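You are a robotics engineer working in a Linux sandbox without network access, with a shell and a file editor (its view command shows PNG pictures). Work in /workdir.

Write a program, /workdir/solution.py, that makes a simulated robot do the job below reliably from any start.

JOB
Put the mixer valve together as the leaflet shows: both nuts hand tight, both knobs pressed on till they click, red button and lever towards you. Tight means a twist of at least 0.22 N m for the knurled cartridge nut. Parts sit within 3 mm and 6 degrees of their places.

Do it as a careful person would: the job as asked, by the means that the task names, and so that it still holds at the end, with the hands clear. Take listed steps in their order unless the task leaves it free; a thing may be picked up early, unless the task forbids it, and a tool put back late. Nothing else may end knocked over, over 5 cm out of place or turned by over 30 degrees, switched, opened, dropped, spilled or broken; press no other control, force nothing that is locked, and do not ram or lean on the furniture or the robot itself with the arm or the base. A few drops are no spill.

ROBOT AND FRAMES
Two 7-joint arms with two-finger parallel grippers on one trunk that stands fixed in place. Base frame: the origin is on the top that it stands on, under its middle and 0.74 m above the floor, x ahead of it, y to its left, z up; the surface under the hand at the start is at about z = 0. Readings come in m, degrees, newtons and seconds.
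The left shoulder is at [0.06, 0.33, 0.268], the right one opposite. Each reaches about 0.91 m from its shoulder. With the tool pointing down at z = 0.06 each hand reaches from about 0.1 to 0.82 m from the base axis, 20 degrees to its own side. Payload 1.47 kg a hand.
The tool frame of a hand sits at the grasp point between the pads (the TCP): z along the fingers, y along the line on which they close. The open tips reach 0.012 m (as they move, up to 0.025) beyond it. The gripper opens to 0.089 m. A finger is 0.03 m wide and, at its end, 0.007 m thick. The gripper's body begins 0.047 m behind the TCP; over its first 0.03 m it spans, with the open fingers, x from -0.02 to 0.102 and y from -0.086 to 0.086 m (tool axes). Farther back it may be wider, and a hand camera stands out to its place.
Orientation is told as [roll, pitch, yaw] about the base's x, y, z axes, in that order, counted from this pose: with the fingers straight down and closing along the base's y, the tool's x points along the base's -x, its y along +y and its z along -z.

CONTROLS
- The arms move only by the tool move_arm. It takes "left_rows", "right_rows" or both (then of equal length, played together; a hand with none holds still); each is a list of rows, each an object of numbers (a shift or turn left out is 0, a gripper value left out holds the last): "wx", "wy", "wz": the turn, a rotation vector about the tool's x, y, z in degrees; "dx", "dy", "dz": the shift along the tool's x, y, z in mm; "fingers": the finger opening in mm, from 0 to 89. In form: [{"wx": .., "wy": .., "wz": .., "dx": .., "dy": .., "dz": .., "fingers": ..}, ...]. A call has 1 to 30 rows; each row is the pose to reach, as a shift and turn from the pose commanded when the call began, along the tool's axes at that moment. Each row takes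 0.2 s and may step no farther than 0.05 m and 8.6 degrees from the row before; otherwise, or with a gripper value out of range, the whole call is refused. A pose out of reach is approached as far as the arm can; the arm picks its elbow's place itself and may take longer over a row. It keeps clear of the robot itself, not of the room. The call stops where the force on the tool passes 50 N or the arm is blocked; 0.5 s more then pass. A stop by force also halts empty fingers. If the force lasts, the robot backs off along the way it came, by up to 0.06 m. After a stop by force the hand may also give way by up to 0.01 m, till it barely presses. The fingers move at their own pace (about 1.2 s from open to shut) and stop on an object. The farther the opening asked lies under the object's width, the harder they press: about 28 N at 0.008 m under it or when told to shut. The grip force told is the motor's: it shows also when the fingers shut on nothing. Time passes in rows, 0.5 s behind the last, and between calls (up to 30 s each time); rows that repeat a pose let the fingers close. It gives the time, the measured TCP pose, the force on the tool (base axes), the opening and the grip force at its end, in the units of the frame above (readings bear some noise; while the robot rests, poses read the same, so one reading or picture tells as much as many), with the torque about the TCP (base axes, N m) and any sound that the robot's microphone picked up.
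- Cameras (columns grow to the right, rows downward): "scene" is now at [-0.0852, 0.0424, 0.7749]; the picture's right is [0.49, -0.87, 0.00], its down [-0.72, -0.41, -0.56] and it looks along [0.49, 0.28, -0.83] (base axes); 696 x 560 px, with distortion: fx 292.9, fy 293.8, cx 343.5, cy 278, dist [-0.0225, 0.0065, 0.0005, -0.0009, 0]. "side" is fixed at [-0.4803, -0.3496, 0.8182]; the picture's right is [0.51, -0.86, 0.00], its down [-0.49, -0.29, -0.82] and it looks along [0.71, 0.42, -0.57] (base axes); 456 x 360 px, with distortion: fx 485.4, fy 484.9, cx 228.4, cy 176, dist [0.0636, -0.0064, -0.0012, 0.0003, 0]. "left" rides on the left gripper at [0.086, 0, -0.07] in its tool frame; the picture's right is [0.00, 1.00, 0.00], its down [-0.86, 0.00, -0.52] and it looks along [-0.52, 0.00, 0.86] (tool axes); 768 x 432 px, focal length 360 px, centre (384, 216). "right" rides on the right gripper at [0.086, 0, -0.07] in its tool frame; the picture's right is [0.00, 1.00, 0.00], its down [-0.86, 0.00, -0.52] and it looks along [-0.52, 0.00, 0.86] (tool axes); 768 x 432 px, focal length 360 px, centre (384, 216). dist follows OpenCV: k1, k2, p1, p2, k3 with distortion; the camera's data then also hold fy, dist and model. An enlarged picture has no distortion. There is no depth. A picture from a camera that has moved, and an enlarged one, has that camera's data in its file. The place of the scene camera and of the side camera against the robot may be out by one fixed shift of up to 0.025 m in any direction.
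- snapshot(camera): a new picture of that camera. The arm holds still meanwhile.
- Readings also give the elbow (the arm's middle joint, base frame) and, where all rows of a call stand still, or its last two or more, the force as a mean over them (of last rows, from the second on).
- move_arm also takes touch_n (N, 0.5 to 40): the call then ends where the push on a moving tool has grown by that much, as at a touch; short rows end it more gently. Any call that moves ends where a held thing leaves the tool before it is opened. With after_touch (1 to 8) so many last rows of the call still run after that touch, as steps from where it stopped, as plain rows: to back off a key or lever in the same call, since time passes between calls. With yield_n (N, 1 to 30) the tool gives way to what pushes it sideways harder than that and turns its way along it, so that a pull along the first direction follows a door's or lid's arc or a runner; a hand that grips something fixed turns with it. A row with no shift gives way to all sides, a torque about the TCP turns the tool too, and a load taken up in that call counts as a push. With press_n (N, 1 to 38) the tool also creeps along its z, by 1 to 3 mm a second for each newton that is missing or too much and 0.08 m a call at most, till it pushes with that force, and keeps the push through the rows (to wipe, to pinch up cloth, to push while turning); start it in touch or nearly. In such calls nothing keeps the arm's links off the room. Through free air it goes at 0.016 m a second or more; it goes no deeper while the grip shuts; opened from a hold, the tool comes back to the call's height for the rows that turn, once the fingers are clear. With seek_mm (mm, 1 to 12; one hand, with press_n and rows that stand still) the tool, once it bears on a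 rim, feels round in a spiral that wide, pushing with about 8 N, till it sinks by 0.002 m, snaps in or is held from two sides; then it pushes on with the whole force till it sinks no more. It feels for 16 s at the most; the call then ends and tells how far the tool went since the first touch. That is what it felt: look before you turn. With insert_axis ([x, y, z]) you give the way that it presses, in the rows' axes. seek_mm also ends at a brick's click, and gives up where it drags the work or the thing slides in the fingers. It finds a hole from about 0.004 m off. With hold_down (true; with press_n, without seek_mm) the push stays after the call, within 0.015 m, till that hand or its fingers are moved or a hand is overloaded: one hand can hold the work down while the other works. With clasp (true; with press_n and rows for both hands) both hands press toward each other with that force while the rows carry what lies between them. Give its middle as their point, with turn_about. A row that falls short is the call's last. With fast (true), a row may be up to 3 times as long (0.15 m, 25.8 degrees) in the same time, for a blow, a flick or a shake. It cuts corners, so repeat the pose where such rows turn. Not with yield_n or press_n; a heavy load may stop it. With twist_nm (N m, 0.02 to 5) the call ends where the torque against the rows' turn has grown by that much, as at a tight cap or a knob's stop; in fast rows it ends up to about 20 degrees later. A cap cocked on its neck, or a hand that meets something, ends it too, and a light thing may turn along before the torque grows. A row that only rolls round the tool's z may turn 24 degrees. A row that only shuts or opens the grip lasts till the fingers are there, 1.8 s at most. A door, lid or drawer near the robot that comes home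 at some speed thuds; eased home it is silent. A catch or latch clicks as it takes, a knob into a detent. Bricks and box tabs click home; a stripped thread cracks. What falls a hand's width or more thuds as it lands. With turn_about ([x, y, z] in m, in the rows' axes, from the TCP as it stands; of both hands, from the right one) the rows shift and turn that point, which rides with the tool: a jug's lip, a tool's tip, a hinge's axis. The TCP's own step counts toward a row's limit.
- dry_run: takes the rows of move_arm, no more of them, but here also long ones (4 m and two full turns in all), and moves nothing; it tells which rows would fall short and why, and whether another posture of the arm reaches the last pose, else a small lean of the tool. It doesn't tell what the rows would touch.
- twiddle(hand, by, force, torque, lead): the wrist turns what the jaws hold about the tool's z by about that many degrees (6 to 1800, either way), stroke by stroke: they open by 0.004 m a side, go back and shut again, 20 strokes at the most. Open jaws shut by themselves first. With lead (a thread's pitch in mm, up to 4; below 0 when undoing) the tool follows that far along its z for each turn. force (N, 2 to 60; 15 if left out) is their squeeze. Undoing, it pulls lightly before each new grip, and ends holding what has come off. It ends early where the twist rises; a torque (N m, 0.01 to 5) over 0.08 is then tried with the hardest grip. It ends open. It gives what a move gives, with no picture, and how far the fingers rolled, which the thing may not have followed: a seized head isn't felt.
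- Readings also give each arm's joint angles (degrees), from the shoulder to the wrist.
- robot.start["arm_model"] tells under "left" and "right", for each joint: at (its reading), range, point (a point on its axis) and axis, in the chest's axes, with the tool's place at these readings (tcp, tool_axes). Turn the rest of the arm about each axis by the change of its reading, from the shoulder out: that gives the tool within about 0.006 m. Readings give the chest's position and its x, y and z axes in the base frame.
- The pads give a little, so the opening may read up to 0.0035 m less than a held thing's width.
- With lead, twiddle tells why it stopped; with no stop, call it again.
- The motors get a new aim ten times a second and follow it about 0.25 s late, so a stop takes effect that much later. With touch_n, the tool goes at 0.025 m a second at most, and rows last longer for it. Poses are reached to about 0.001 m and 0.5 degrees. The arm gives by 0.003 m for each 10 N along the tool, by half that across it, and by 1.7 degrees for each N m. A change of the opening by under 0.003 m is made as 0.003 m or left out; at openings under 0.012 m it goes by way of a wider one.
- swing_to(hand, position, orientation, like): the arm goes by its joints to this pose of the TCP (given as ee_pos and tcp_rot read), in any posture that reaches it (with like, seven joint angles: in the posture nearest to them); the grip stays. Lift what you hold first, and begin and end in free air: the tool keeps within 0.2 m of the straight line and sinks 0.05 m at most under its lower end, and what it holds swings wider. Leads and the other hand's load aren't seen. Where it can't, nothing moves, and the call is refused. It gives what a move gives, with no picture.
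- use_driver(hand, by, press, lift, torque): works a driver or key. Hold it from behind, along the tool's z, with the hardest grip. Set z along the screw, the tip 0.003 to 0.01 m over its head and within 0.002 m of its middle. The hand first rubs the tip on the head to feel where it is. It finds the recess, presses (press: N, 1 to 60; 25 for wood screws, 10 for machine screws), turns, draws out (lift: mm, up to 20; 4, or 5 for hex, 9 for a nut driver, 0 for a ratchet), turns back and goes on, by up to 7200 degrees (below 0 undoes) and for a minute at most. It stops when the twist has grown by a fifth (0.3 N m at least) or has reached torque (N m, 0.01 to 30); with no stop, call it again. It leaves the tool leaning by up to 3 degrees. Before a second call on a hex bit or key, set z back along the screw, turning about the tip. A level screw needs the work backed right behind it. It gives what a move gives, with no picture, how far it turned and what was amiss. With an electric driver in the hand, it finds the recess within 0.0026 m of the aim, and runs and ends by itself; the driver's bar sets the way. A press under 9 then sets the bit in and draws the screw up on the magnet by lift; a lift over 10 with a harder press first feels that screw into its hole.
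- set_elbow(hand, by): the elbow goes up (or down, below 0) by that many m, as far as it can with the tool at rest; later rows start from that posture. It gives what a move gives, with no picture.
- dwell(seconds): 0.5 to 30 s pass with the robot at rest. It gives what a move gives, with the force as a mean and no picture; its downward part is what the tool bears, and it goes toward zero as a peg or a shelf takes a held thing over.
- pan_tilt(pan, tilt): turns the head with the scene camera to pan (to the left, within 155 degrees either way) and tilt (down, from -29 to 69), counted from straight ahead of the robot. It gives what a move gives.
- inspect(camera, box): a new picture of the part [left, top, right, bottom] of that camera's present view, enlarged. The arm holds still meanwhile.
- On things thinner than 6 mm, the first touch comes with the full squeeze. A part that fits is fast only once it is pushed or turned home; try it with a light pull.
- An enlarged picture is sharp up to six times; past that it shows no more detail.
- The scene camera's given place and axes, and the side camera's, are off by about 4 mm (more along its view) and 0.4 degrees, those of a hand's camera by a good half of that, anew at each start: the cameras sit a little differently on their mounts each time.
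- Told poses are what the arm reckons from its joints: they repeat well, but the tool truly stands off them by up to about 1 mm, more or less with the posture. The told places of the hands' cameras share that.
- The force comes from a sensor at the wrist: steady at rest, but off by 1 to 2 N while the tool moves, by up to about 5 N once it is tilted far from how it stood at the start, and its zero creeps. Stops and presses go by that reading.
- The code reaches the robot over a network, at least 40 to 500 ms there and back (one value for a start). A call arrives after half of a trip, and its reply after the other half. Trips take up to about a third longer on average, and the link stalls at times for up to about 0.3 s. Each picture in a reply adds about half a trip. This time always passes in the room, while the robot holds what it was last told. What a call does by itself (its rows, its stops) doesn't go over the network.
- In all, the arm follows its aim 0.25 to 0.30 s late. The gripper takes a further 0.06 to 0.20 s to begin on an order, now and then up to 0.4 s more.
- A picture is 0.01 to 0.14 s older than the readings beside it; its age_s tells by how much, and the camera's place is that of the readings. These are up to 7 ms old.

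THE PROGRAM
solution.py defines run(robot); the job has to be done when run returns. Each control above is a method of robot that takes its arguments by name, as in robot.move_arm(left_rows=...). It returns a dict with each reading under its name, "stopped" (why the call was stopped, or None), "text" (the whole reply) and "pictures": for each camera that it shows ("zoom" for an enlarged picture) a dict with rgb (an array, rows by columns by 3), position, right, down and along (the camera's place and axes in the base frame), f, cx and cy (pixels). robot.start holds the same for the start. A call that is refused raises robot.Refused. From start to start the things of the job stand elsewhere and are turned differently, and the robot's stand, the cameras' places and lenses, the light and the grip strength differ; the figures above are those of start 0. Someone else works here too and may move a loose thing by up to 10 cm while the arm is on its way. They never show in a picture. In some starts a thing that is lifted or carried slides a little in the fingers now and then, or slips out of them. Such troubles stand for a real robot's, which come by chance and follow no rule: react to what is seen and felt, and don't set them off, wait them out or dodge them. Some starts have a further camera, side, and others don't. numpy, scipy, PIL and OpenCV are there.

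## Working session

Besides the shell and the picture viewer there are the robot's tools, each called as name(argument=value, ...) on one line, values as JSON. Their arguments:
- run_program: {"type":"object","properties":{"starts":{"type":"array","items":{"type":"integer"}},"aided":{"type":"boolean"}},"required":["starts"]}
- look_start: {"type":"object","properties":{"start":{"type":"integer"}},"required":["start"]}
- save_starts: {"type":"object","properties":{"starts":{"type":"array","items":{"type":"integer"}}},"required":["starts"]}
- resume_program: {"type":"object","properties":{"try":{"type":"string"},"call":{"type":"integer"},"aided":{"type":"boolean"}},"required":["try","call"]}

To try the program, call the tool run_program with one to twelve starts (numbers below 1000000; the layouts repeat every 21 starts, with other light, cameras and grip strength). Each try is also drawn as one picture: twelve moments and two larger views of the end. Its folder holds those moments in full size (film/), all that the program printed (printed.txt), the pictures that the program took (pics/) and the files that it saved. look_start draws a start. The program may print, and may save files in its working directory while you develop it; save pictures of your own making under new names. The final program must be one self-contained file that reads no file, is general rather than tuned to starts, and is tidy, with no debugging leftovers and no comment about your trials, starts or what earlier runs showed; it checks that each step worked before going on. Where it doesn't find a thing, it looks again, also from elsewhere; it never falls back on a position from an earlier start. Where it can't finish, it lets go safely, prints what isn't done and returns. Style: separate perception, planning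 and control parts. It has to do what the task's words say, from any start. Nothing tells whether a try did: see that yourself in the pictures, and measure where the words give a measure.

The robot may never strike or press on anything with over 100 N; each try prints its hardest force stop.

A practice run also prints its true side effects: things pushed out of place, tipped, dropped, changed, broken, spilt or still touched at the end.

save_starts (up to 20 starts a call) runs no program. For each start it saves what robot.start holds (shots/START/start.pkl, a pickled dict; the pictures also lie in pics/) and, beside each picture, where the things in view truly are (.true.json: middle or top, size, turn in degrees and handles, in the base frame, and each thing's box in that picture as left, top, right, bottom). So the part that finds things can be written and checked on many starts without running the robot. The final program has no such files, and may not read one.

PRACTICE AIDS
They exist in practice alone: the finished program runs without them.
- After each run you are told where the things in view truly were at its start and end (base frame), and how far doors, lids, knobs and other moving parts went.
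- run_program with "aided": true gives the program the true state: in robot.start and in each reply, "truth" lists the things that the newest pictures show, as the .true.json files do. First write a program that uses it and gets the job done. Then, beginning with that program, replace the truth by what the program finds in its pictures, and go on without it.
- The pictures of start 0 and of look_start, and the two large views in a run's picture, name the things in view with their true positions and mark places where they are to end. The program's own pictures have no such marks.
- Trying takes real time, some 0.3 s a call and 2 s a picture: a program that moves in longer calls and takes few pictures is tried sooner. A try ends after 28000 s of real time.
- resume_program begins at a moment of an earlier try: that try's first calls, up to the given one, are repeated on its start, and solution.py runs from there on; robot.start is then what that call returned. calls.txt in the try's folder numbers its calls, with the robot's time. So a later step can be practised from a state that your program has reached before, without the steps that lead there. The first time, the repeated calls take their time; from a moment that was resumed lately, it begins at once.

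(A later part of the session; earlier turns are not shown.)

```bash
cd /workdir; cat src/a_geometry.py src/b_shapes.py
```

```text
"""Assembles the mixer valve in the leaflet's order, with two arms and their cameras.

Lengths are in mm, angles in degrees, poses are 4 x 4 matrices in the base frame.
The valve's own frame has its origin on the bench under its middle, x from the red to the
blue pipe end and y to the back. A part's frame has its origin in the middle of its foot.
"""
import itertools
from dataclasses import dataclass, field
from functools import cached_property

import cv2
import numpy as np
from scipy.sparse.csgraph import dijkstra
from scipy.spatial.distance import cdist
from scipy.spatial.transform import Rotation

cv2.setNumThreads(1)

# =============================================================================
# Geometry
# =============================================================================

UP = np.array([0.0, 0.0, 1.0])
inv = np.linalg.inv
norm = np.linalg.norm


def shift(x=0.0, y=0.0, z=0.0):
    pose = np.eye(4)
    pose[:3, 3] = x, y, z
    return pose


def turn(x=0.0, y=0.0, z=0.0):
    """The pose of a rotation vector."""
    pose = np.eye(4)
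    pose[:3, :3] = Rotation.from_rotvec(np.radians([x, y, z])).as_matrix()
    return pose


def nudge(six):
    """The pose of a shift followed by a rotation vector."""
    return shift(*six[:3]) @ turn(*six[3:])


def as_six(pose):
    return np.r_[pose[:3, 3], np.degrees(Rotation.from_matrix(pose[:3, :3]).as_rotvec())]


def frame(x, y, z, origin):
    """A pose from three nearly square axes."""
    u, _, vt = np.linalg.svd(np.column_stack([x, y, z]))
    pose = shift(*origin)
    pose[:3, :3] = u @ vt
    return pose


def apply(pose, points):
    return np.asarray(points) @ pose[:3, :3].T + pose[:3, 3]


def place(pose):
    return pose[:3, 3]


def heading(vector):
    return float(np.degrees(np.arctan2(vector[1], vector[0])))


def yaw_of(pose):
    return heading(pose[:3, 0])


def tilt_of(pose):
    return float(np.degrees(np.arccos(np.clip(pose[2, 2], -1, 1))))


def wrap(angle):
    return (angle + 180) % 360 - 180


def apart(a, b):
    """The level distance between two poses."""
    return float(norm(place(a)[:2] - place(b)[:2]))


def disc(reach, step):
    """Level offsets on a grid, up to a distance."""
    line = np.arange(-int(reach / step), int(reach / step) + 1) * float(step)
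    x, y = (a.ravel() for a in np.meshgrid(line, line))
    return np.c_[x, y, 0 * x][np.hypot(x, y) <= reach + 0.45 * step]


DOWN = turn(y=180)


def upright_tool(position, yaw):
    """The tool pose with the fingers straight down."""
    return shift(*position) @ turn(z=yaw) @ DOWN


def finger_reach(opening):
    """How far the finger tips stand beyond the TCP; they swing on 55 mm links."""
    return float(np.sqrt(55.0 ** 2 - (opening / 2 - 9) ** 2) - 30)

# =============================================================================
# Shapes of the valve and its parts
# =============================================================================

RED, BLUE, BRASS, GREY, DARK, ANY = range(6)
LIFT_OFF = 0.15  # sight lines start this far outside a surface


def ring_points(radius, count):
    """Points on a level circle, with the outward and the forward direction at each."""
    angle = (np.arange(count) + 0.5) * 2 * np.pi / count
    out = np.c_[np.cos(angle), np.sin(angle), np.zeros(count)]
    return radius * out, out, np.cross(UP, out)


def spread(start, end, spacing):
    """Points along a line, clear of its ends."""
    count = max(1, round(norm(np.subtract(end, start)) / spacing))
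    return np.linspace(start, end, 2 * count + 1)[1::2]


def rows_of(*columns):
    """A table with one row for each point of the first column."""
    return np.column_stack([np.broadcast_to(c, (len(columns[0]), np.shape(c)[-1])) for c in columns])


def box_distance(points, low, high):
    gap = np.maximum(low - points, points - high)
    return np.minimum(gap.max(-1), 0) + norm(np.maximum(gap, 0), axis=-1)


class Lathe:
    """A body of revolution. Its profile lists (radius, height, paint of the face that follows),
    outward along the foot, up the outside and inward along the top."""

    def __init__(self, *profile, pose=shift()):
        self.pose = pose
        self.corners = np.array([corner[:2] for corner in profile], float)
        self.paints = [corner[2] for corner in profile]
        self.ends = np.roll(self.corners, -1, axis=0)
        run = self.ends - self.corners
        self.normals = run[:, ::-1] * [1, -1] / norm(run, axis=1)[:, None]
        self.radius, top = self.corners.max(0)
        self.low = np.array([-self.radius, -self.radius, self.corners[:, 1].min()])
        self.high = np.array([self.radius, self.radius, top])
        cells = (self.corners - [0, self.low[2]]) * 20
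        self.section = np.zeros(cells.max(0).astype(int)[::-1] + 3, np.uint8)
        cv2.fillPoly(self.section, [np.round(cells + [0, 1]).astype(np.int32)], 1)

    def contains(self, p):
        row = np.clip((p[..., 2] - self.low[2]) * 20 + 1.5, 0, self.section.shape[0] - 1)
        column = np.minimum(np.hypot(p[..., 0], p[..., 1]) * 20 + 0.5, self.section.shape[1] - 1)
        return self.section[row.astype(int), column.astype(int)] > 0

    def distance(self, p):
        radial = np.hypot(p[..., 0], p[..., 1]) - self.radius
        axial = np.maximum(self.low[2] - p[..., 2], p[..., 2] - self.high[2])
        return np.minimum(np.maximum(radial, axial), 0) + np.hypot(np.maximum(radial, 0), np.maximum(axial, 0))

    def creases(self, spacing):
        for (radius, z), (nr, nz) in zip(self.corners, self.normals + np.roll(self.normals, 1, axis=0)):
            if radius > 0:
                points, out, forward = ring_points(radius, max(10, round(6.3 * radius / spacing)))
                yield rows_of(points + z * UP, (nr * out + nz * UP) / np.hypot(nr, nz), forward)

    def outlines(self, eye, spacing):
        level = np.hypot(eye[0], eye[1])
        for (r0, z0), (r1, z1) in zip(self.corners, self.ends):
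            if r0 == r1 and z1 - z0 > 3 and level > r0:
                for side in (-1, 1):
                    angle = np.arctan2(eye[1], eye[0]) + side * np.arccos(r0 / level)
                    out = np.array([np.cos(angle), np.sin(angle), 0])
                    yield rows_of(spread(r0 * out + z0 * UP, r0 * out + z1 * UP, spacing), out, UP)

    def skin(self, spacing):
        for start, end, (nr, nz), paint in zip(self.corners, self.ends, self.normals, self.paints):
            for radius, z in spread(start, end, spacing) if paint != ANY else ():
                points, out, _ = ring_points(radius, max(4, round(6.3 * radius / spacing)))
                yield rows_of(points + z * UP, nr * out + nz * UP, [paint])


def rod(radius, bottom, top, paint, pose=shift()):
    return Lathe((0, bottom, paint), (radius, bottom, paint), (radius, top, paint), (0, top, ANY), pose=pose)


class Block:
    """A box, perhaps with upright holes (x, y, radius)."""

    def __init__(self, low, high, paint=ANY, sides=None, holes=(), pose=shift()):
        self.low, self.high = np.array(low, float), np.array(high, float)
        self.paints = [paint if sides is None else sides] * 2 + [paint]
        self.holes, self.pose = holes, pose

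    def in_hole(self, p, margin=0.0):
        found = np.zeros(p.shape[:-1], bool)
        for x, y, radius in self.holes:
            found |= np.hypot(p[..., 0] - x, p[..., 1] - y) < radius + margin
        return found

    def contains(self, p):
        return ((p > self.low) & (p < self.high)).all(-1) & ~self.in_hole(p)

    def distance(self, p):
        return box_distance(p, self.low, self.high)

    def creases(self, spacing):
        for axis, signs in itertools.product(range(3), itertools.product((-1, 1), repeat=2)):
            out, forward = np.insert(signs, axis, 0), np.eye(3)[axis]
            start, end = np.where(out > 0, self.high, self.low), np.where(out < 0, self.low, self.high)
            if norm(end - start) > 2:
                yield rows_of(spread(start, end, spacing), out / np.sqrt(2), forward)
        for (x, y, radius), (z, side) in itertools.product(self.holes, ((self.low[2], -1), (self.high[2], 1))):
            points, out, forward = ring_points(radius, round(6.3 * radius / spacing))
            yield rows_of(points + [x, y, z], (side * UP - out) / np.sqrt(2), forward)

    def outlines(self, eye, spacing):
        return ()

    def skin(self, spacing):
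        for axis, (corner, side) in itertools.product(range(3), ((self.low, -1), (self.high, 1))):
            if self.paints[axis] != ANY:
                lines = [[corner[k]] if k == axis else spread(self.low[k], self.high[k], spacing) for k in range(3)]
                points = np.array(list(itertools.product(*lines)))
                yield rows_of(points[~self.in_hole(points, 1)], side * np.eye(3)[axis], [self.paints[axis]])


def moved_rows(pose, table):
    """Rows of point, outward direction and forward direction or paint, in another frame."""
    table = table.copy()
    table[:, :3] = apply(pose, table[:, :3])
    for k in range(3, table.shape[1] - 2, 3):
        table[:, k:k + 3] = table[:, k:k + 3] @ pose[:3, :3].T
    return table


class Body:
    """A rigid thing made of lathes and blocks."""

    def __init__(self, *pieces, spacing=1.5):
        self.pieces, self.spacing = pieces, spacing
        self.backs = [inv(piece.pose) for piece in pieces]
        corners = np.vstack([apply(p.pose, list(itertools.product(*zip(p.low, p.high)))) for p in pieces])
        self.low, self.high = corners.min(0), corners.max(0)
        self.middle = (self.low + self.high) / 2
        self.size = norm(self.high - self.low) / 2

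    def contains(self, points):
        return np.any([p.contains(apply(back, points)) for p, back in zip(self.pieces, self.backs)], axis=0)

    def distance(self, points):
        return np.min([p.distance(apply(back, points)) for p, back in zip(self.pieces, self.backs)], axis=0)

    @cached_property
    def creases(self):
        table = np.vstack([moved_rows(p.pose, rows) for p in self.pieces for rows in p.creases(self.spacing)])
        return table[~self.contains(table[:, :3] + LIFT_OFF * table[:, 3:6])]

    @cached_property
    def skin(self):
        """Painted points; a later piece covers an earlier one."""
        table = np.zeros((0, 7))
        for piece, back in zip(self.pieces, self.backs):
            table = table[~piece.contains(apply(back, table[:, :3] - LIFT_OFF * table[:, 3:6]))]
            table = np.vstack([table] + [moved_rows(piece.pose, rows) for rows in piece.skin(2 * self.spacing)])
        return table

    def blocks(self, points, eye):
        """Whether the body stands between each point and the eye."""
        way = eye - points + 1e-9
        one, other = (self.low - points) / way, (self.high - points) / way
        enter = np.maximum(np.minimum(one, other).max(1), 0.3 / norm(way, axis=1))
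        leave = np.minimum(np.maximum(one, other).min(1), 1)
        hit = enter < leave
        shares = enter[hit, None] + (leave - enter)[hit, None] * np.linspace(0.05, 1, 32) ** 2
        hit[hit] = self.contains(points[hit, None] + way[hit, None] * shares[..., None]).any(1)
        return hit

    def in_sight(self, table, eye):
        return table[~self.blocks(table[:, :3] + LIFT_OFF * table[:, 3:6], eye)]

    def edges_from(self, eye, most=10000):
        outlines = [moved_rows(p.pose, rows) for p, back in zip(self.pieces, self.backs)
                    for rows in p.outlines(apply(back, eye), self.spacing)]
        table = np.vstack([self.creases] + outlines)
        return self.in_sight(table[::1 + len(table) // most], eye)

    def skin_from(self, eye, most):
        way = eye - self.skin[:, :3]
        table = self.skin[(way * self.skin[:, 3:6]).sum(1) > 0.2 * norm(way, axis=1)]
        groups = [table[table[:, 6] == paint] for paint in range(ANY)]
        return self.in_sight(np.vstack([group[::1 + len(group) // most] for group in groups]), eye)


def cartridge_body(paint, band):
    return Body(Lathe((0, 0, paint), (12, 0, paint), (12, 3.3, ANY), (12, 5.3, band), (12, 20.4, ANY),
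                      (12, 22.4, paint), (12, 26.5, paint), (9, 26.5, paint), (9, 41.2, paint),
                      (8.1, 43, paint), (0, 43, ANY)),
                Lathe((0, 42, ANY), (4, 42, BRASS), (4, 62, BRASS), (3, 63, BRASS), (0, 63, ANY)))


def knob_body(*marks):
    return Body(Lathe((0, 0, ANY), (20.7, 0, ANY), (20.7, 27.4, ANY), (19.5, 29, GREY), (0, 29, ANY)), *marks)


WHITE_CARTRIDGE = cartridge_body(GREY, ANY)
BLUE_CARTRIDGE = cartridge_body(BLUE, BLUE)
NUT = Body(Lathe((15.2, 0, BRASS), (17.7, 0, BRASS), (17.7, 14.5, BRASS), (16.9, 16, BRASS),
                 (9.35, 16, BRASS), (9.35, 9.5, ANY), (15.2, 9.5, ANY)))
STOP_RING = Body(Lathe((10.25, 0, RED), (14.7, 0, RED), (14.7, 9, RED), (10.25, 9, RED),
                       (9.25, 7.5, RED), (9.25, 1.6, RED)))
SLEEVE = Body(Lathe((18.5, 0, ANY), (21, 0, ANY), (21, 45, GREY), (18.5, 45, DARK)))
FACE_PLATE = Body(Block((-88, -28, 0), (88, 28, 8), GREY, ANY, holes=[(-42, 0, 21.9), (42, 0, 21.9)]),
                  rod(5.9, 7.6, 8, ANY, shift(76)), rod(5.9, 7.6, 8, RED, shift(-76, 12)),
                  rod(5.9, 7.6, 8, BLUE, shift(-76, -12)), spacing=2.0)
TEMPERATURE_KNOB = knob_body(Block((-4.4, -25.7, 17.5), (4.4, -12.3, 30.5), RED))
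LEVER_KNOB = knob_body(Block((-1.2, -19, 28.6), (1.2, -4, 29), ANY),
                       rod(3.4, 19, 47.7, GREY, shift(z=22) @ turn(x=90)))

BORE_X = 42.0
BOSS = ((12.25, 48, ANY), (15, 48, BRASS), (15, 73, BRASS), (13.5, 73, BRASS), (12.25, 71.7, BRASS))
POST = ((0, 48, ANY), (5, 48, BRASS), (5, 67, BRASS), (3.9, 68, BRASS), (0, 68, ANY))
VALVE_TOP = Body(*[Lathe(*BOSS, pose=shift(x)) for x in (-BORE_X, BORE_X)],
                 *[Lathe(*POST, pose=shift(x)) for x in (-75, 0, 75)])
VALVE = Body(Block((-134, -55, 0), (134, 55, 16)), Block((-81, -22, 16), (81, 22, 48), BRASS),
             Block((-12, 22, 21), (12, 40, 45)), *VALVE_TOP.pieces,
             *[rod(4, 16, 23, ANY, shift(x, y)) for x in (-68, 68) for y in (-34, 34)],
             *[rod(radius, near, far, paint, shift(z=33) @ turn(y=90 * side))
               for side, cap in ((-1, RED), (1, BLUE))
               for radius, near, far, paint in ((11.5, 81, 95, ANY), (7.5, 95, 118, ANY), (8.3, 118, 132, cap))],
             spacing=2.0)
PLATE_REST = Body(Block((-73, -160, 0), (-55, -104, 12)), Block((75, -160, 0), (93, -104, 12)),
                  Block((-55, -142, 0), (75, -122, 12)))

SHEET = shift(y=-96) @ turn(x=60.5)
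LEAFLET = Body(Block((-210, 0, -2), (210, 304, 0), GREY, ANY, pose=SHEET), spacing=8.0)
EASEL = Body(Block((-216, -6, -60), (216, 310, 6), pose=SHEET), Block((-216, -20, 0), (216, 105, 130)))
WALL = Body(Block((-1500, -20, -100), (1500, 300, 1500)))
ARM_FOOT = Body(rod(64, 0, 18, ANY), rod(49, 0, 170, ANY), Block((-115, -30, 0), (-40, 30, 80)))
STAND = Body(rod(51, 0, 46, ANY), rod(39, 46, 90, ANY), Block((-106, -28, 83), (75, 28, 108)),
             rod(37, 83, 108, ANY, shift(-72)))
POLE = Body(rod(22, 0, 680, ANY))
POLE_POSE = shift(-12, 0, 105) @ turn(y=-10)


def fingers_body(opening):
    """The two fingers in the tool frame."""
    tip, pad = finger_reach(opening), opening / 2
    sizes = ((15.5, pad, pad + 9, tip - 16, tip + 0.5), (15.5, pad, pad + 14, tip - 42, tip - 16),
             (18, pad - 2, pad + 36, -60, tip - 38))
    return Body(*[Block((-x, inner, back), (x, outer, front), pose=turn(z=side))
                  for side in (0, 180) for x, inner, outer, back, front in sizes])
```

```bash
cd /workdir; cat src/c_vision.py
```

```text
# =============================================================================
# Perception: pictures and model matching
# =============================================================================


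def ramp(values, zero, one):
    return np.clip((values - zero) / (one - zero), 0, 1)


def tones(rgb):
    """Redness, yellowness and lightness, on a logarithmic scale."""
    r, g, b = np.moveaxis(np.log(rgb.astype(np.float32) + 12), -1, 0)
    return np.stack([r - g, g - b, (r + g) / 2], axis=-1)


class View:
    """A picture with its pinhole camera. `wood` holds the bench's tones in that camera."""

    def __init__(self, rgb, pose, focal, centre, wood):
        self.rgb, self.pose, self.focal, self.centre, self.wood = rgb, pose, focal, np.asarray(centre), wood
        self.eye = place(pose)
        self.extent = np.array(rgb.shape[1::-1])

    def posed(self, pose):
        return View(self.rgb, pose, self.focal, self.centre, self.wood)

    def pixels(self, seen):
        """Where points of the camera's frame fall in the picture."""
        return seen[..., :2] / np.maximum(seen[..., 2:], 1) * self.focal + self.centre

    def project(self, points):
        return self.pixels(apply(inv(self.pose), points))

    def covers(self, pixels, border=2):
        return ((pixels > border) & (pixels < self.extent - border)).all(-1)

    def density(self, point):
        """Pixels per mm at a point."""
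        return self.focal / max(apply(inv(self.pose), point)[2], 1)

    def near(self, point, radius, grain):
        """The picture as a camera at the same spot would take it, aimed at a point, at `grain` mm a pixel."""
        ahead = (point - self.eye) / norm(point - self.eye)
        down = np.cross(ahead, self.pose[:3, 0])
        pose = frame(np.cross(down, ahead), down, ahead, self.eye)
        finer = int(np.clip(np.ceil(self.density(point) * grain - 0.2), 1, 4))
        half, focal = int(radius / grain) + 4, norm(point - self.eye) / grain
        rays = np.array([[1, 0, 0.5 - half * finer], [0, 1, 0.5 - half * finer], [0, 0, focal * finer]])
        lens = np.array([[self.focal, 0, self.centre[0] - 0.5], [0, self.focal, self.centre[1] - 0.5], [0, 0, 1]])
        rgb = cv2.warpPerspective(self.rgb, lens @ self.pose[:3, :3].T @ pose[:3, :3] @ rays, (2 * half * finer,) * 2,
                                  flags=cv2.INTER_LINEAR | cv2.WARP_INVERSE_MAP, borderValue=(0, 0, 0))
        rgb = cv2.resize(rgb, (2 * half, 2 * half), interpolation=cv2.INTER_AREA)
        return View(rgb, pose, focal, (half, half), self.wood)

    def sample(self, points):
        """The colours at a grid of points; black where the picture ends."""
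        pixels = (self.project(points) - 0.5).astype(np.float32)
        return cv2.remap(self.rgb, pixels[..., 0], pixels[..., 1], cv2.INTER_LINEAR)

    @cached_property
    def smooth(self):
        return cv2.GaussianBlur(np.log(self.rgb.astype(np.float32) + 20), (0, 0), 1.0)

    @cached_property
    def edges(self):
        """Edge strength from 0 to 1, as a complex number whose phase is twice the edge's direction."""
        shades = cv2.GaussianBlur(tones(self.rgb), (0, 0), 0.8) * np.float32([1.5, 1.5, 1])
        slope = (cv2.Scharr(shades, -1, 1, 0) + 1j * cv2.Scharr(shades, -1, 0, 1)) / 32
        square = (slope * slope).sum(-1)
        known = cv2.erode(self.rgb.any(-1).astype(np.uint8), np.ones((5, 5), np.uint8))
        return (known * square / (abs(square) + 0.04 ** 2)).astype(np.complex64)

    @cached_property
    def paints(self):
        return paint_maps(self.rgb, self.wood)


def stitch(tiles, focal):
    """One view from enlarged parts of a camera's picture."""
    low = np.min([-t.centre * focal / t.focal for t in tiles], axis=0)
    high = np.max([(t.extent - t.centre) * focal / t.focal for t in tiles], axis=0)
    width, height = np.ceil(high - low).astype(int)
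    rgb = np.zeros((height, width, 3), np.uint8)
    for tile in tiles:
        k = focal / tile.focal
        warp = np.c_[k * np.eye(2), k * (0.5 - tile.centre) - low - 0.5]
        cv2.warpAffine(tile.rgb, warp, (width, height), rgb, borderMode=cv2.BORDER_TRANSPARENT)
    return View(rgb, tiles[0].pose, focal, -low, tiles[0].wood)


def paint_maps(rgb, wood):
    """How well each pixel fits each paint, from 0 to 1."""
    red, yellow, light = np.moveaxis(tones(rgb) - wood.astype(np.float32), -1, 0)
    warmth = yellow + red
    maps = [ramp(red - 0.3 * np.maximum(yellow, 0), 0.15, 0.4),
            ramp(-warmth, 0.75, 1.05),
            ramp(yellow, 0.1, 0.3) * ramp(red, 0.35, 0.2),
            ramp(-yellow, 0.04, 0.16) * ramp(-warmth, 1.05, 0.8) * ramp(red, 0.2, 0.05) * ramp(light, -1.2, -0.8),
            ramp(-light, 0.3, 0.8)]
    return np.array(maps) * rgb.any(-1)


def edge_points(view, body, pose, screens, most=10000):
    """The body's edges in sight, in its own frame. `screens` lists (body, pose) that may hide some."""
    return unscreened(view, body.edges_from(apply(inv(pose), view.eye), most), pose, screens)


def unscreened(view, table, pose, screens):
    for screen, screen_pose in screens:
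        back = inv(screen_pose)
        table = table[~screen.blocks(apply(back @ pose, table[:, :3]), apply(back, view.eye))]
    return table


def edge_normals(view, placement, table):
    """The pixels of edge points and the directions across the edges there."""
    pixels = view.pixels(apply(placement, table[:, :3]))
    along = view.pixels(apply(placement, table[:, :3] + 0.1 * table[:, 6:9])) - pixels
    return pixels, along[:, ::-1] * [1, -1] / (norm(along, axis=1)[:, None] + 1e-9)


def match(view, body, pose, offsets, screens=(), most=260):
    """How well the edges and the paints fit, each from 0 to 1, with the body shifted by each offset."""
    placement = inv(view.pose) @ pose
    moves = (offsets @ view.pose[:3, :3]).astype(np.float32)

    def cells(points):
        x, y, z = apply(placement, points).astype(np.float32).T[:, :, None] + moves.T[:, None]
        zoom = np.float32(view.focal) / np.maximum(z, 1)
        column = np.clip(x * zoom + np.float32(view.centre[0]), 0, int(view.extent[0]) - 1).astype(np.int32)
        row = np.clip(y * zoom + np.float32(view.centre[1]), 0, int(view.extent[1]) - 1).astype(np.int32)
        return row * int(view.extent[0]) + column

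    edges = edge_points(view, body, pose, screens, most)
    skin = unscreened(view, body.skin_from(apply(inv(pose), view.eye), most // 6), pose, screens)
    if len(edges) < 8 or len(skin) < 3:
        return np.zeros((2, len(offsets)))
    across = edge_normals(view, placement, edges)[1] @ [1, -1j]
    edge_fit = ((across ** 2).astype(np.complex64) @ view.edges.ravel()[cells(edges[:, :3])]).real / len(edges)
    paint_fit, weights = 0, 0
    for paint in np.unique(skin[:, 6]).astype(int):
        points = skin[skin[:, 6] == paint, :3]
        weight = min(len(points), 12)
        paint_fit = paint_fit + weight * np.log(0.1 + 0.9 * view.paints[paint].ravel()[cells(points)].mean(0))
        weights += weight
    return np.array([np.maximum(edge_fit, 0), np.exp(paint_fit / weights)])


def best_match(view, body, poses, offsets, screens=(), most=260):
    """The best score over poses and offsets, and its pose."""
    best = (-1.0, None)
    for pose in poses:
        edge_fit, paint_fit = match(view, body, pose, offsets, screens, most)
        scores = np.sqrt((edge_fit + 0.02) * paint_fit)
        k = scores.argmax()
        if scores[k] > best[0]:
            best = (float(scores[k]), shift(*offsets[k]) @ pose)
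    return best


def nearest_edges(view, pixels, normals, window):
    """How far off the strongest nearby edge lies along each normal, and its strength."""
    steps = np.arange(-window - 1, window + 1.01, 0.5)
    profile = 0
    for side in (-1.5, 0, 1.5):
        start = pixels - 0.5 + side * normals[:, ::-1] * [-1, 1]
        grid = (start[:, None] + steps[:, None] * normals[:, None]).astype(np.float32)
        profile = profile + cv2.remap(view.smooth, grid[..., 0], grid[..., 1], cv2.INTER_LINEAR,
                                      borderMode=cv2.BORDER_REPLICATE) / 3
    slope = norm(profile[:, 2:] - profile[:, :-2], axis=2)
    before, here, after = slope[:, :-2], slope[:, 1:-1], slope[:, 2:]
    merit = np.sqrt(here) * ((here > before) & (here >= after)) * np.exp(-(steps[2:-2] / window) ** 2)
    pick = np.arange(len(pixels)), merit.argmax(1)
    bend = np.minimum(before[pick] - 2 * here[pick] + after[pick], -1e-9)
    found = merit[pick] > 0
    return (steps[2:-2][pick[1]] + 0.25 * (before[pick] - after[pick]) / bend) * found, here[pick] * found


def fit_edges(views, body, placement, sigma, screens=(), windows=(2.0, 1.2, 0.7, 0.45, 0.45)):
    """The parameters that lay the body's edges on those in the pictures.

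    placement(x, view) gives the poses of the camera and of the body; sigma tells how far each
    parameter may stray from zero; windows are the search widths in mm, round by round.
    """
    sigma = np.asarray(sigma, float)
    x = np.zeros(len(sigma))
    free = np.flatnonzero(sigma)
    tables = []
    for view in views:
        camera, pose = placement(x, view)
        tables.append(edge_points(view.posed(camera), body, pose, screens))

    def in_camera(x, view):
        camera, pose = placement(x, view)
        return inv(camera) @ pose

    for window in windows:
        slopes, gaps, weights, scales = [], [], [], []
        for view, table in zip(views, tables):
            seen = in_camera(x, view)
            pixels, normals = edge_normals(view, seen, table)
            inside = view.covers(pixels, 4)
            if inside.sum() < 8:
                continue
            points, pixels, normals = table[inside, :3], pixels[inside], normals[inside]
            width = max(1.5, window * view.focal / np.median(apply(seen, points)[:, 2]))
            gap, strength = nearest_edges(view, pixels, normals, width)
            moved = [view.pixels(apply(in_camera(x + 0.01 * np.eye(len(x))[k], view), points)) for k in free]
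            slopes.append(np.column_stack([((m - pixels) * normals).sum(1) / 0.01 for m in moved]))
            gaps.append(gap)
            weights.append(ramp(strength, 0.008, 0.04) * min(1, 60 / len(gap)))
            scales.append(np.full(len(gap), width / 3))
        if not gaps:
            break
        slope, gap, weight, scale = (np.concatenate(a) for a in (slopes, gaps, weights, scales))
        step, prior = np.zeros(len(free)), sigma[free] ** -2
        for _ in range(6):
            robust = weight / (scale ** 2 + (gap - slope @ step) ** 2)
            step = np.linalg.solve(slope.T * robust @ slope + np.diag(prior), slope.T @ (robust * gap) - prior * x[free])
        x[free] += step
    return x


def refine(view, body, pose, sigma, screens=(), axes=shift(), **options):
    """The body's pose after a fit; sigma holds shifts and turns about its middle, along the given axes."""
    pivot = shift(*apply(pose, body.middle) - place(axes)) @ axes

    def moved(x):
        return pivot @ nudge(x) @ inv(pivot) @ pose

    return moved(fit_edges([view], body, lambda x, _: (view.pose, moved(x)), sigma, screens, **options))
```

```bash
cd /workdir; cat src/d_find.py
```

```text
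# =============================================================================
# Perception: finding the valve, its surroundings and the loose parts
# =============================================================================

LIKELY = 0.45  # the least score of a match that is worth a closer look
SURE = 0.55  # the least score of a match that is acted on


@dataclass(eq=False)
class Kind:
    """A sort of part: how it looks and how it is held."""
    name: str
    body: Body
    key: tuple  # the paint that gives it away: (paint, height, blob radius)
    width: float  # across the grip
    tips: float  # height of the finger tips on the part
    turns: int = 1  # how many turns about the upright look different
    spins: tuple = tuple(range(0, 360, 15))  # turns of the hand in which it may be held
    alongs: tuple = (0,)  # places along its x at which it may be held

    @property
    def opening(self):
        return self.width + 13

    def spin_cost(self, spins):
        return 0.2 * abs(wrap(2 * (spins - self.spins[0]))) / 2 * (self.turns > 1)


KNOB_SPINS = (90, 60, 75, 105, 120, 240, 255, 270, 285, 300)
WHITE = Kind("white cartridge", WHITE_CARTRIDGE, (GREY, 32, 7), 18.1, 29.0)
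FLOW = Kind("blue cartridge", BLUE_CARTRIDGE, (BLUE, 24, 8), 18.1, 29.0)
NUTS = Kind("cartridge nut", NUT, (BRASS, 13, 12), 35.0, 5.5)
RING = Kind("stop ring", STOP_RING, (RED, 7, 10), 29.6, 2.0)
SLEEVES = Kind("sleeve", SLEEVE, (DARK, 45, 12), 42.3, 27.0)
PLATE = Kind("face plate", FACE_PLATE, (GREY, 10, 30), 56.0, 1.5, 40, (0, 180), (0, -20, 20, -40, 40))
KNOB = Kind("temperature knob", TEMPERATURE_KNOB, (GREY, 29, 12), 41.4, 11.0, 18, KNOB_SPINS)
LEVER = Kind("lever knob", LEVER_KNOB, (GREY, 29, 12), 41.4, 11.0, 24, KNOB_SPINS)
KINDS = (WHITE, FLOW, NUTS, RING, SLEEVES, PLATE, KNOB, LEVER)


@dataclass(eq=False)
class Part:
    kind: Kind
    pose: np.ndarray
    score: float = 0.0

    @property
    def middle(self):
        return apply(self.pose, self.kind.body.middle)

    @property
    def shape(self):
        return self.kind.body, self.pose


def level_grid(pose, half_x, half_y, step, height=0.0):
    x, y = np.meshgrid(np.arange(-half_x, half_x + 1, step), np.arange(-half_y, half_y + 1, step))
    return apply(pose, np.dstack([x, y, np.full(x.shape, height)]).astype(float))


def wood_tones(view, points):
    """The bench's tones, from points of which most lie on bare wood."""
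    rgb = view.sample(points).reshape(-1, 3)
    shades = tones(rgb[rgb.any(1)])
    return np.median(shades[shades[:, 1] > np.percentile(shades[:, 1], 20)], axis=0)


def blobs(view, grid, key, most, visible=None):
    """The points of a grid where a paint is densest; visible(points) tells where to trust the picture."""
    paint, height, radius = key
    points = grid + height * UP
    step = norm(grid[0, 1] - grid[0, 0])
    amount = paint_maps(view.sample(points), view.wood)[paint]
    if visible:
        amount *= cv2.resize(visible(points[1::3, 1::3]).astype(np.float32), amount.shape[::-1])
    density = cv2.GaussianBlur(amount, (0, 0), 0.7 * radius / step)
    density -= 0.6 * cv2.GaussianBlur(amount, (0, 0), 2.0 * radius / step)
    peaks = (density >= cv2.dilate(density, np.ones((int(radius / step) * 2 + 3,) * 2))) & (density > 0.05)
    return grid[peaks][np.argsort(-density[peaks])[:most]]


def turned(pose, angles, about=(0, 0, 0)):
    """The pose turned about the upright through one of its points."""
    pivot = apply(pose, about)
    return [shift(*pivot) @ turn(z=angle) @ shift(*-pivot) @ pose for angle in angles]


def find_valve(view):
    """The valve's score and pose in a wide picture."""
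    grid = level_grid(shift(380), 400, 600, 4)
    best = (0.0, None)
    for spot in blobs(view, grid, (BRASS, 45, 35), 3):
        coarse = view.near(spot, 200, 3.5)
        _, pose = best_match(coarse, VALVE, turned(shift(*spot), range(0, 360, 8)), disc(30, 5), most=90)
        fine = view.near(spot, 200, 1.3)
        best = max(best, best_match(fine, VALVE, turned(pose, np.arange(-6, 7, 1.5)), disc(9, 1.5)), key=lambda b: b[0])
    return best


def find_leaflet(view, valve):
    """The score and pose of the leaflet, which stands behind the valve."""
    pose = valve @ shift(y=230)
    for grain, span, reach in ((8.0, 36, 220), (4.0, 6, 30), (1.6, 2, 8)):
        angles = np.arange(-span, span + 0.1, grain / 2)
        score, pose = best_match(view.near(place(pose) + 130 * UP, 300 + reach, grain), LEAFLET,
                                 turned(pose, angles), disc(reach, 1.2 * grain))
    return score, pose


def find_wall(view, valve, leaflet):
    """A pose on the bench's back edge with y into the wall; just behind the leaflet if no edge shows."""
    behind = apply(inv(valve) @ leaflet, [[-210, 90, 0], [210, 90, 0]])[:, 1].max()
    best = (0.012, valve @ shift(y=behind))
    for angle in np.arange(-8, 9):
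        band = valve @ shift(y=behind + 110) @ turn(z=angle)
        rgb = view.sample(level_grid(band, 620, 140, 3))
        shades = cv2.blur(tones(rgb)[..., 1], (15, 1))
        fall = np.where(rgb[:-4].any(-1) & rgb[4:].any(-1), shades[:-4] - shades[4:], 0)
        strength = np.clip(fall, -0.1, 0.1).mean(1)
        if strength.max() > best[0]:
            best = (strength.max(), band @ shift(y=3 * (strength.argmax() + 2) - 140))
    return best[1]


def locate(view, kind, stance, spot, reach, turns, screens=()):
    """The best fit of a part in a given stance, with its middle within reach of a spot on the bench."""
    body = kind.body
    middle = apply(stance, body.middle)
    pose = shift(spot[0] - middle[0], spot[1] - middle[1]) @ stance
    centre = apply(pose, body.middle)
    grain = max(1.4, body.size / 35) if turns > 1 else 1.2
    coarse = view.near(centre, body.size + reach + 4, grain)
    _, pose = best_match(coarse, body, turned(pose, np.arange(turns) * 360 / turns, body.middle),
                         disc(reach, 1.5 * grain), screens, most=110)
    fine = view.near(centre, body.size + reach + 4, max(0.8, 0.9 / view.density(centre)))
    angles = np.linspace(-1, 1, 5) * 200 / turns if turns > 1 else [0]
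    score, pose = best_match(fine, body, turned(pose, angles, body.middle), disc(2.5 * grain, 0.8), screens)
    return Part(kind, pose, score)


def lean_plate(view, plate):
    """The best fit of the face plate, which may lie flat, on its rest, or lean on something."""
    centre = shift(*FACE_PLATE.middle)
    close = view.near(plate.middle, 130, max(1.2, 0.9 / view.density(plate.middle)))
    sight = (view.eye - plate.middle) / (view.eye - plate.middle)[2]
    stances = [shift(*height * sight) @ plate.pose @ centre @ turn(*tilt) @ inv(centre) for height, *tilt in (
        (0, 0, 0), (12, 0, 0), (7, 0, 5), (7, 0, -5), (7, 13, 0), (7, -13, 0))]
    fits = []
    for stance in stances:
        _, pose = best_match(close, FACE_PLATE, turned(stance, (-3, 0, 3), FACE_PLATE.middle), disc(7, 1.5), most=130)
        pose = refine(view, FACE_PLATE, pose, (3, 3, 3, 4, 2, 2), axes=pose, windows=(4, 3, 2, 1.2, 0.8, 0.6))
        fits.append(Part(PLATE, pose, score_of(view, FACE_PLATE, pose)))
    return max(fits, key=lambda fit: fit.score)


def score_of(view, body, pose, screens=()):
    centre = apply(pose, body.middle)
    close = view.near(centre, body.size + 4, max(0.6, 0.9 / view.density(centre)))
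    return best_match(close, body, [pose], np.zeros((1, 3)), screens)[0]


def overlap(a, b):
    """Whether two parts claim the same room."""
    return any(p.kind.body.distance(apply(inv(p.pose), q.middle)) < 5 for p, q in ((a, b), (b, a)))


def best_apart(parts):
    """The parts that don't overlap with a better one, best first."""
    kept = []
    for part in sorted(parts, key=lambda p: -p.score):
        if not any(overlap(part, other) for other in kept):
            kept.append(part)
    return kept


def find_parts(view, kinds, grid, visible):
    """The standing parts that a picture shows on a grid."""
    found = []
    for kind in kinds:
        for spot in blobs(view, grid, kind.key, 6 if kind.key[0] == GREY else 4, visible):
            part = locate(view, kind, shift(), spot, 30 if kind is PLATE else 20, kind.turns)
            if kind is PLATE and part.score > 0.35:
                part = lean_plate(view, part)
            if part.score > LIKELY and visible(part.middle[None])[0]:
                found.append(part)
    return best_apart(found)


def refind(view, part, screens=()):
    """A part on the bench, measured in a close picture."""
    body = part.kind.body
    if part.kind is PLATE:
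        return lean_plate(view, part)
    close = view.near(part.middle, body.size + 12, 0.6)
    angles = np.arange(-9, 10, 3) if part.kind.turns > 1 else [0]
    _, pose = best_match(close, body, turned(part.pose, angles), disc(6, 0.6), screens)
    pose = refine(view, body, pose, (2, 2, 0.7, 0, 0, 3 * (part.kind.turns > 1)), screens, windows=(1.2, 0.7, 0.45))
    return Part(part.kind, pose, score_of(view, body, pose, screens))


def find_in_hand(view, part, tool, opening):
    """A held part, which may have slid or swung between the pads since it was at `part.pose`."""
    body, screens = part.kind.body, [(fingers_body(opening), tool)]
    close = view.near(part.middle, body.size + 18, 0.6 if body.size < 60 else 1.0)
    pads = tool @ shift(z=finger_reach(opening) - 8)
    offsets = disc(12, 0.75)[:, [0, 2, 1]] @ tool[:3, :3].T
    best = None
    for swings_tried in ((0,), (-6, 6), (-12, 12, -18, 18, -25, 25)):
        starts = [pads @ turn(y=swing) @ inv(pads) @ part.pose for swing in swings_tried]
        if part.kind in (KNOB, LEVER):
            starts = [pose for start in starts for pose in turned(start, (-6, 0, 6))]
        for start in starts:
            _, pose = best_match(close, body, [start], offsets, screens)
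            pose = refine(view, body, pose, (2, 0.5, 2, 0.5, 3, 3 * (part.kind.turns > 1)), screens, tool,
                          windows=(1.2, 0.8, 0.5, 0.4, 0.4))
            fit = Part(part.kind, pose, score_of(view, body, pose, screens))
            best = fit if best is None or fit.score > best.score + 0.01 else best
        if best.score > 0.7:
            break
    return best


def find_on_seat(view, kind, seat, screens):
    """A part on or above its seat."""
    close = view.near(apply(seat, kind.body.middle) + 12 * UP, kind.body.size + 24, 0.6 if kind is not PLATE else 1.0)
    offsets = np.vstack([disc(1.2, 0.6) + rise * UP for rise in np.arange(-2, 36, 0.75)])
    _, pose = best_match(close, kind.body, [seat], offsets, screens)
    pose = refine(view, kind.body, pose, (0.5, 0.5, 2, 1, 1, 3 * (kind.turns > 1)), screens, windows=(1.2, 0.8, 0.5, 0.4))
    return Part(kind, pose, score_of(view, kind.body, pose, screens))


def find_valve_closely(view, valve):
    """The valve's score and pose in a hand's picture, from a rough pose."""
    _, pose = best_match(view.near(place(valve), 200, 2.0), VALVE, turned(valve, range(-6, 7, 2)), disc(45, 2.5), most=130)
    pose = refine(view, VALVE, pose, (3, 3, 0, 0, 0, 2), windows=(4, 3, 2, 1.2))
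    return score_of(view, VALVE, pose), pose


def fit_mount(views, valve):
    """From pictures of the valve from several sides: how the camera is off its given place, and the valve's pose."""
    error = shift()
    for body, windows in ((VALVE, (4, 3, 2, 1.5, 1.0)), (VALVE_TOP, (1.0, 0.7, 0.5, 0.4, 0.4))):
        def placement(x, view):
            return view.pose @ error @ nudge(x[:6]), valve @ shift(*x[6:8]) @ turn(z=x[8])

        x = fit_edges(views, body, placement, (2, 2, 2, 0.3, 0.3, 0.3, 4, 4, 1), windows=windows)
        error, valve = error @ nudge(x[:6]), placement(x, views[0])[1]
    return error, valve


def align_to_valve(view, valve):
    """The view with its camera shifted so that it shows the valve where that is known to be."""
    score, seen = best_match(view.near(place(valve), 200, 1.3), VALVE, [valve], disc(45, 1.5), most=130)
    if score < LIKELY:
        return view
    camera = shift(*place(valve) - place(seen)) @ view.pose
    sight = view.near(place(valve), 1, 1).pose

    def placement(x, _):
        return shift(*sight[:3, :3] @ x) @ camera, valve

    return view.posed(placement(fit_edges([view], VALVE, placement, (3, 3, 12), windows=(4, 3, 2, 1.5, 1.5)), view)[0])
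```

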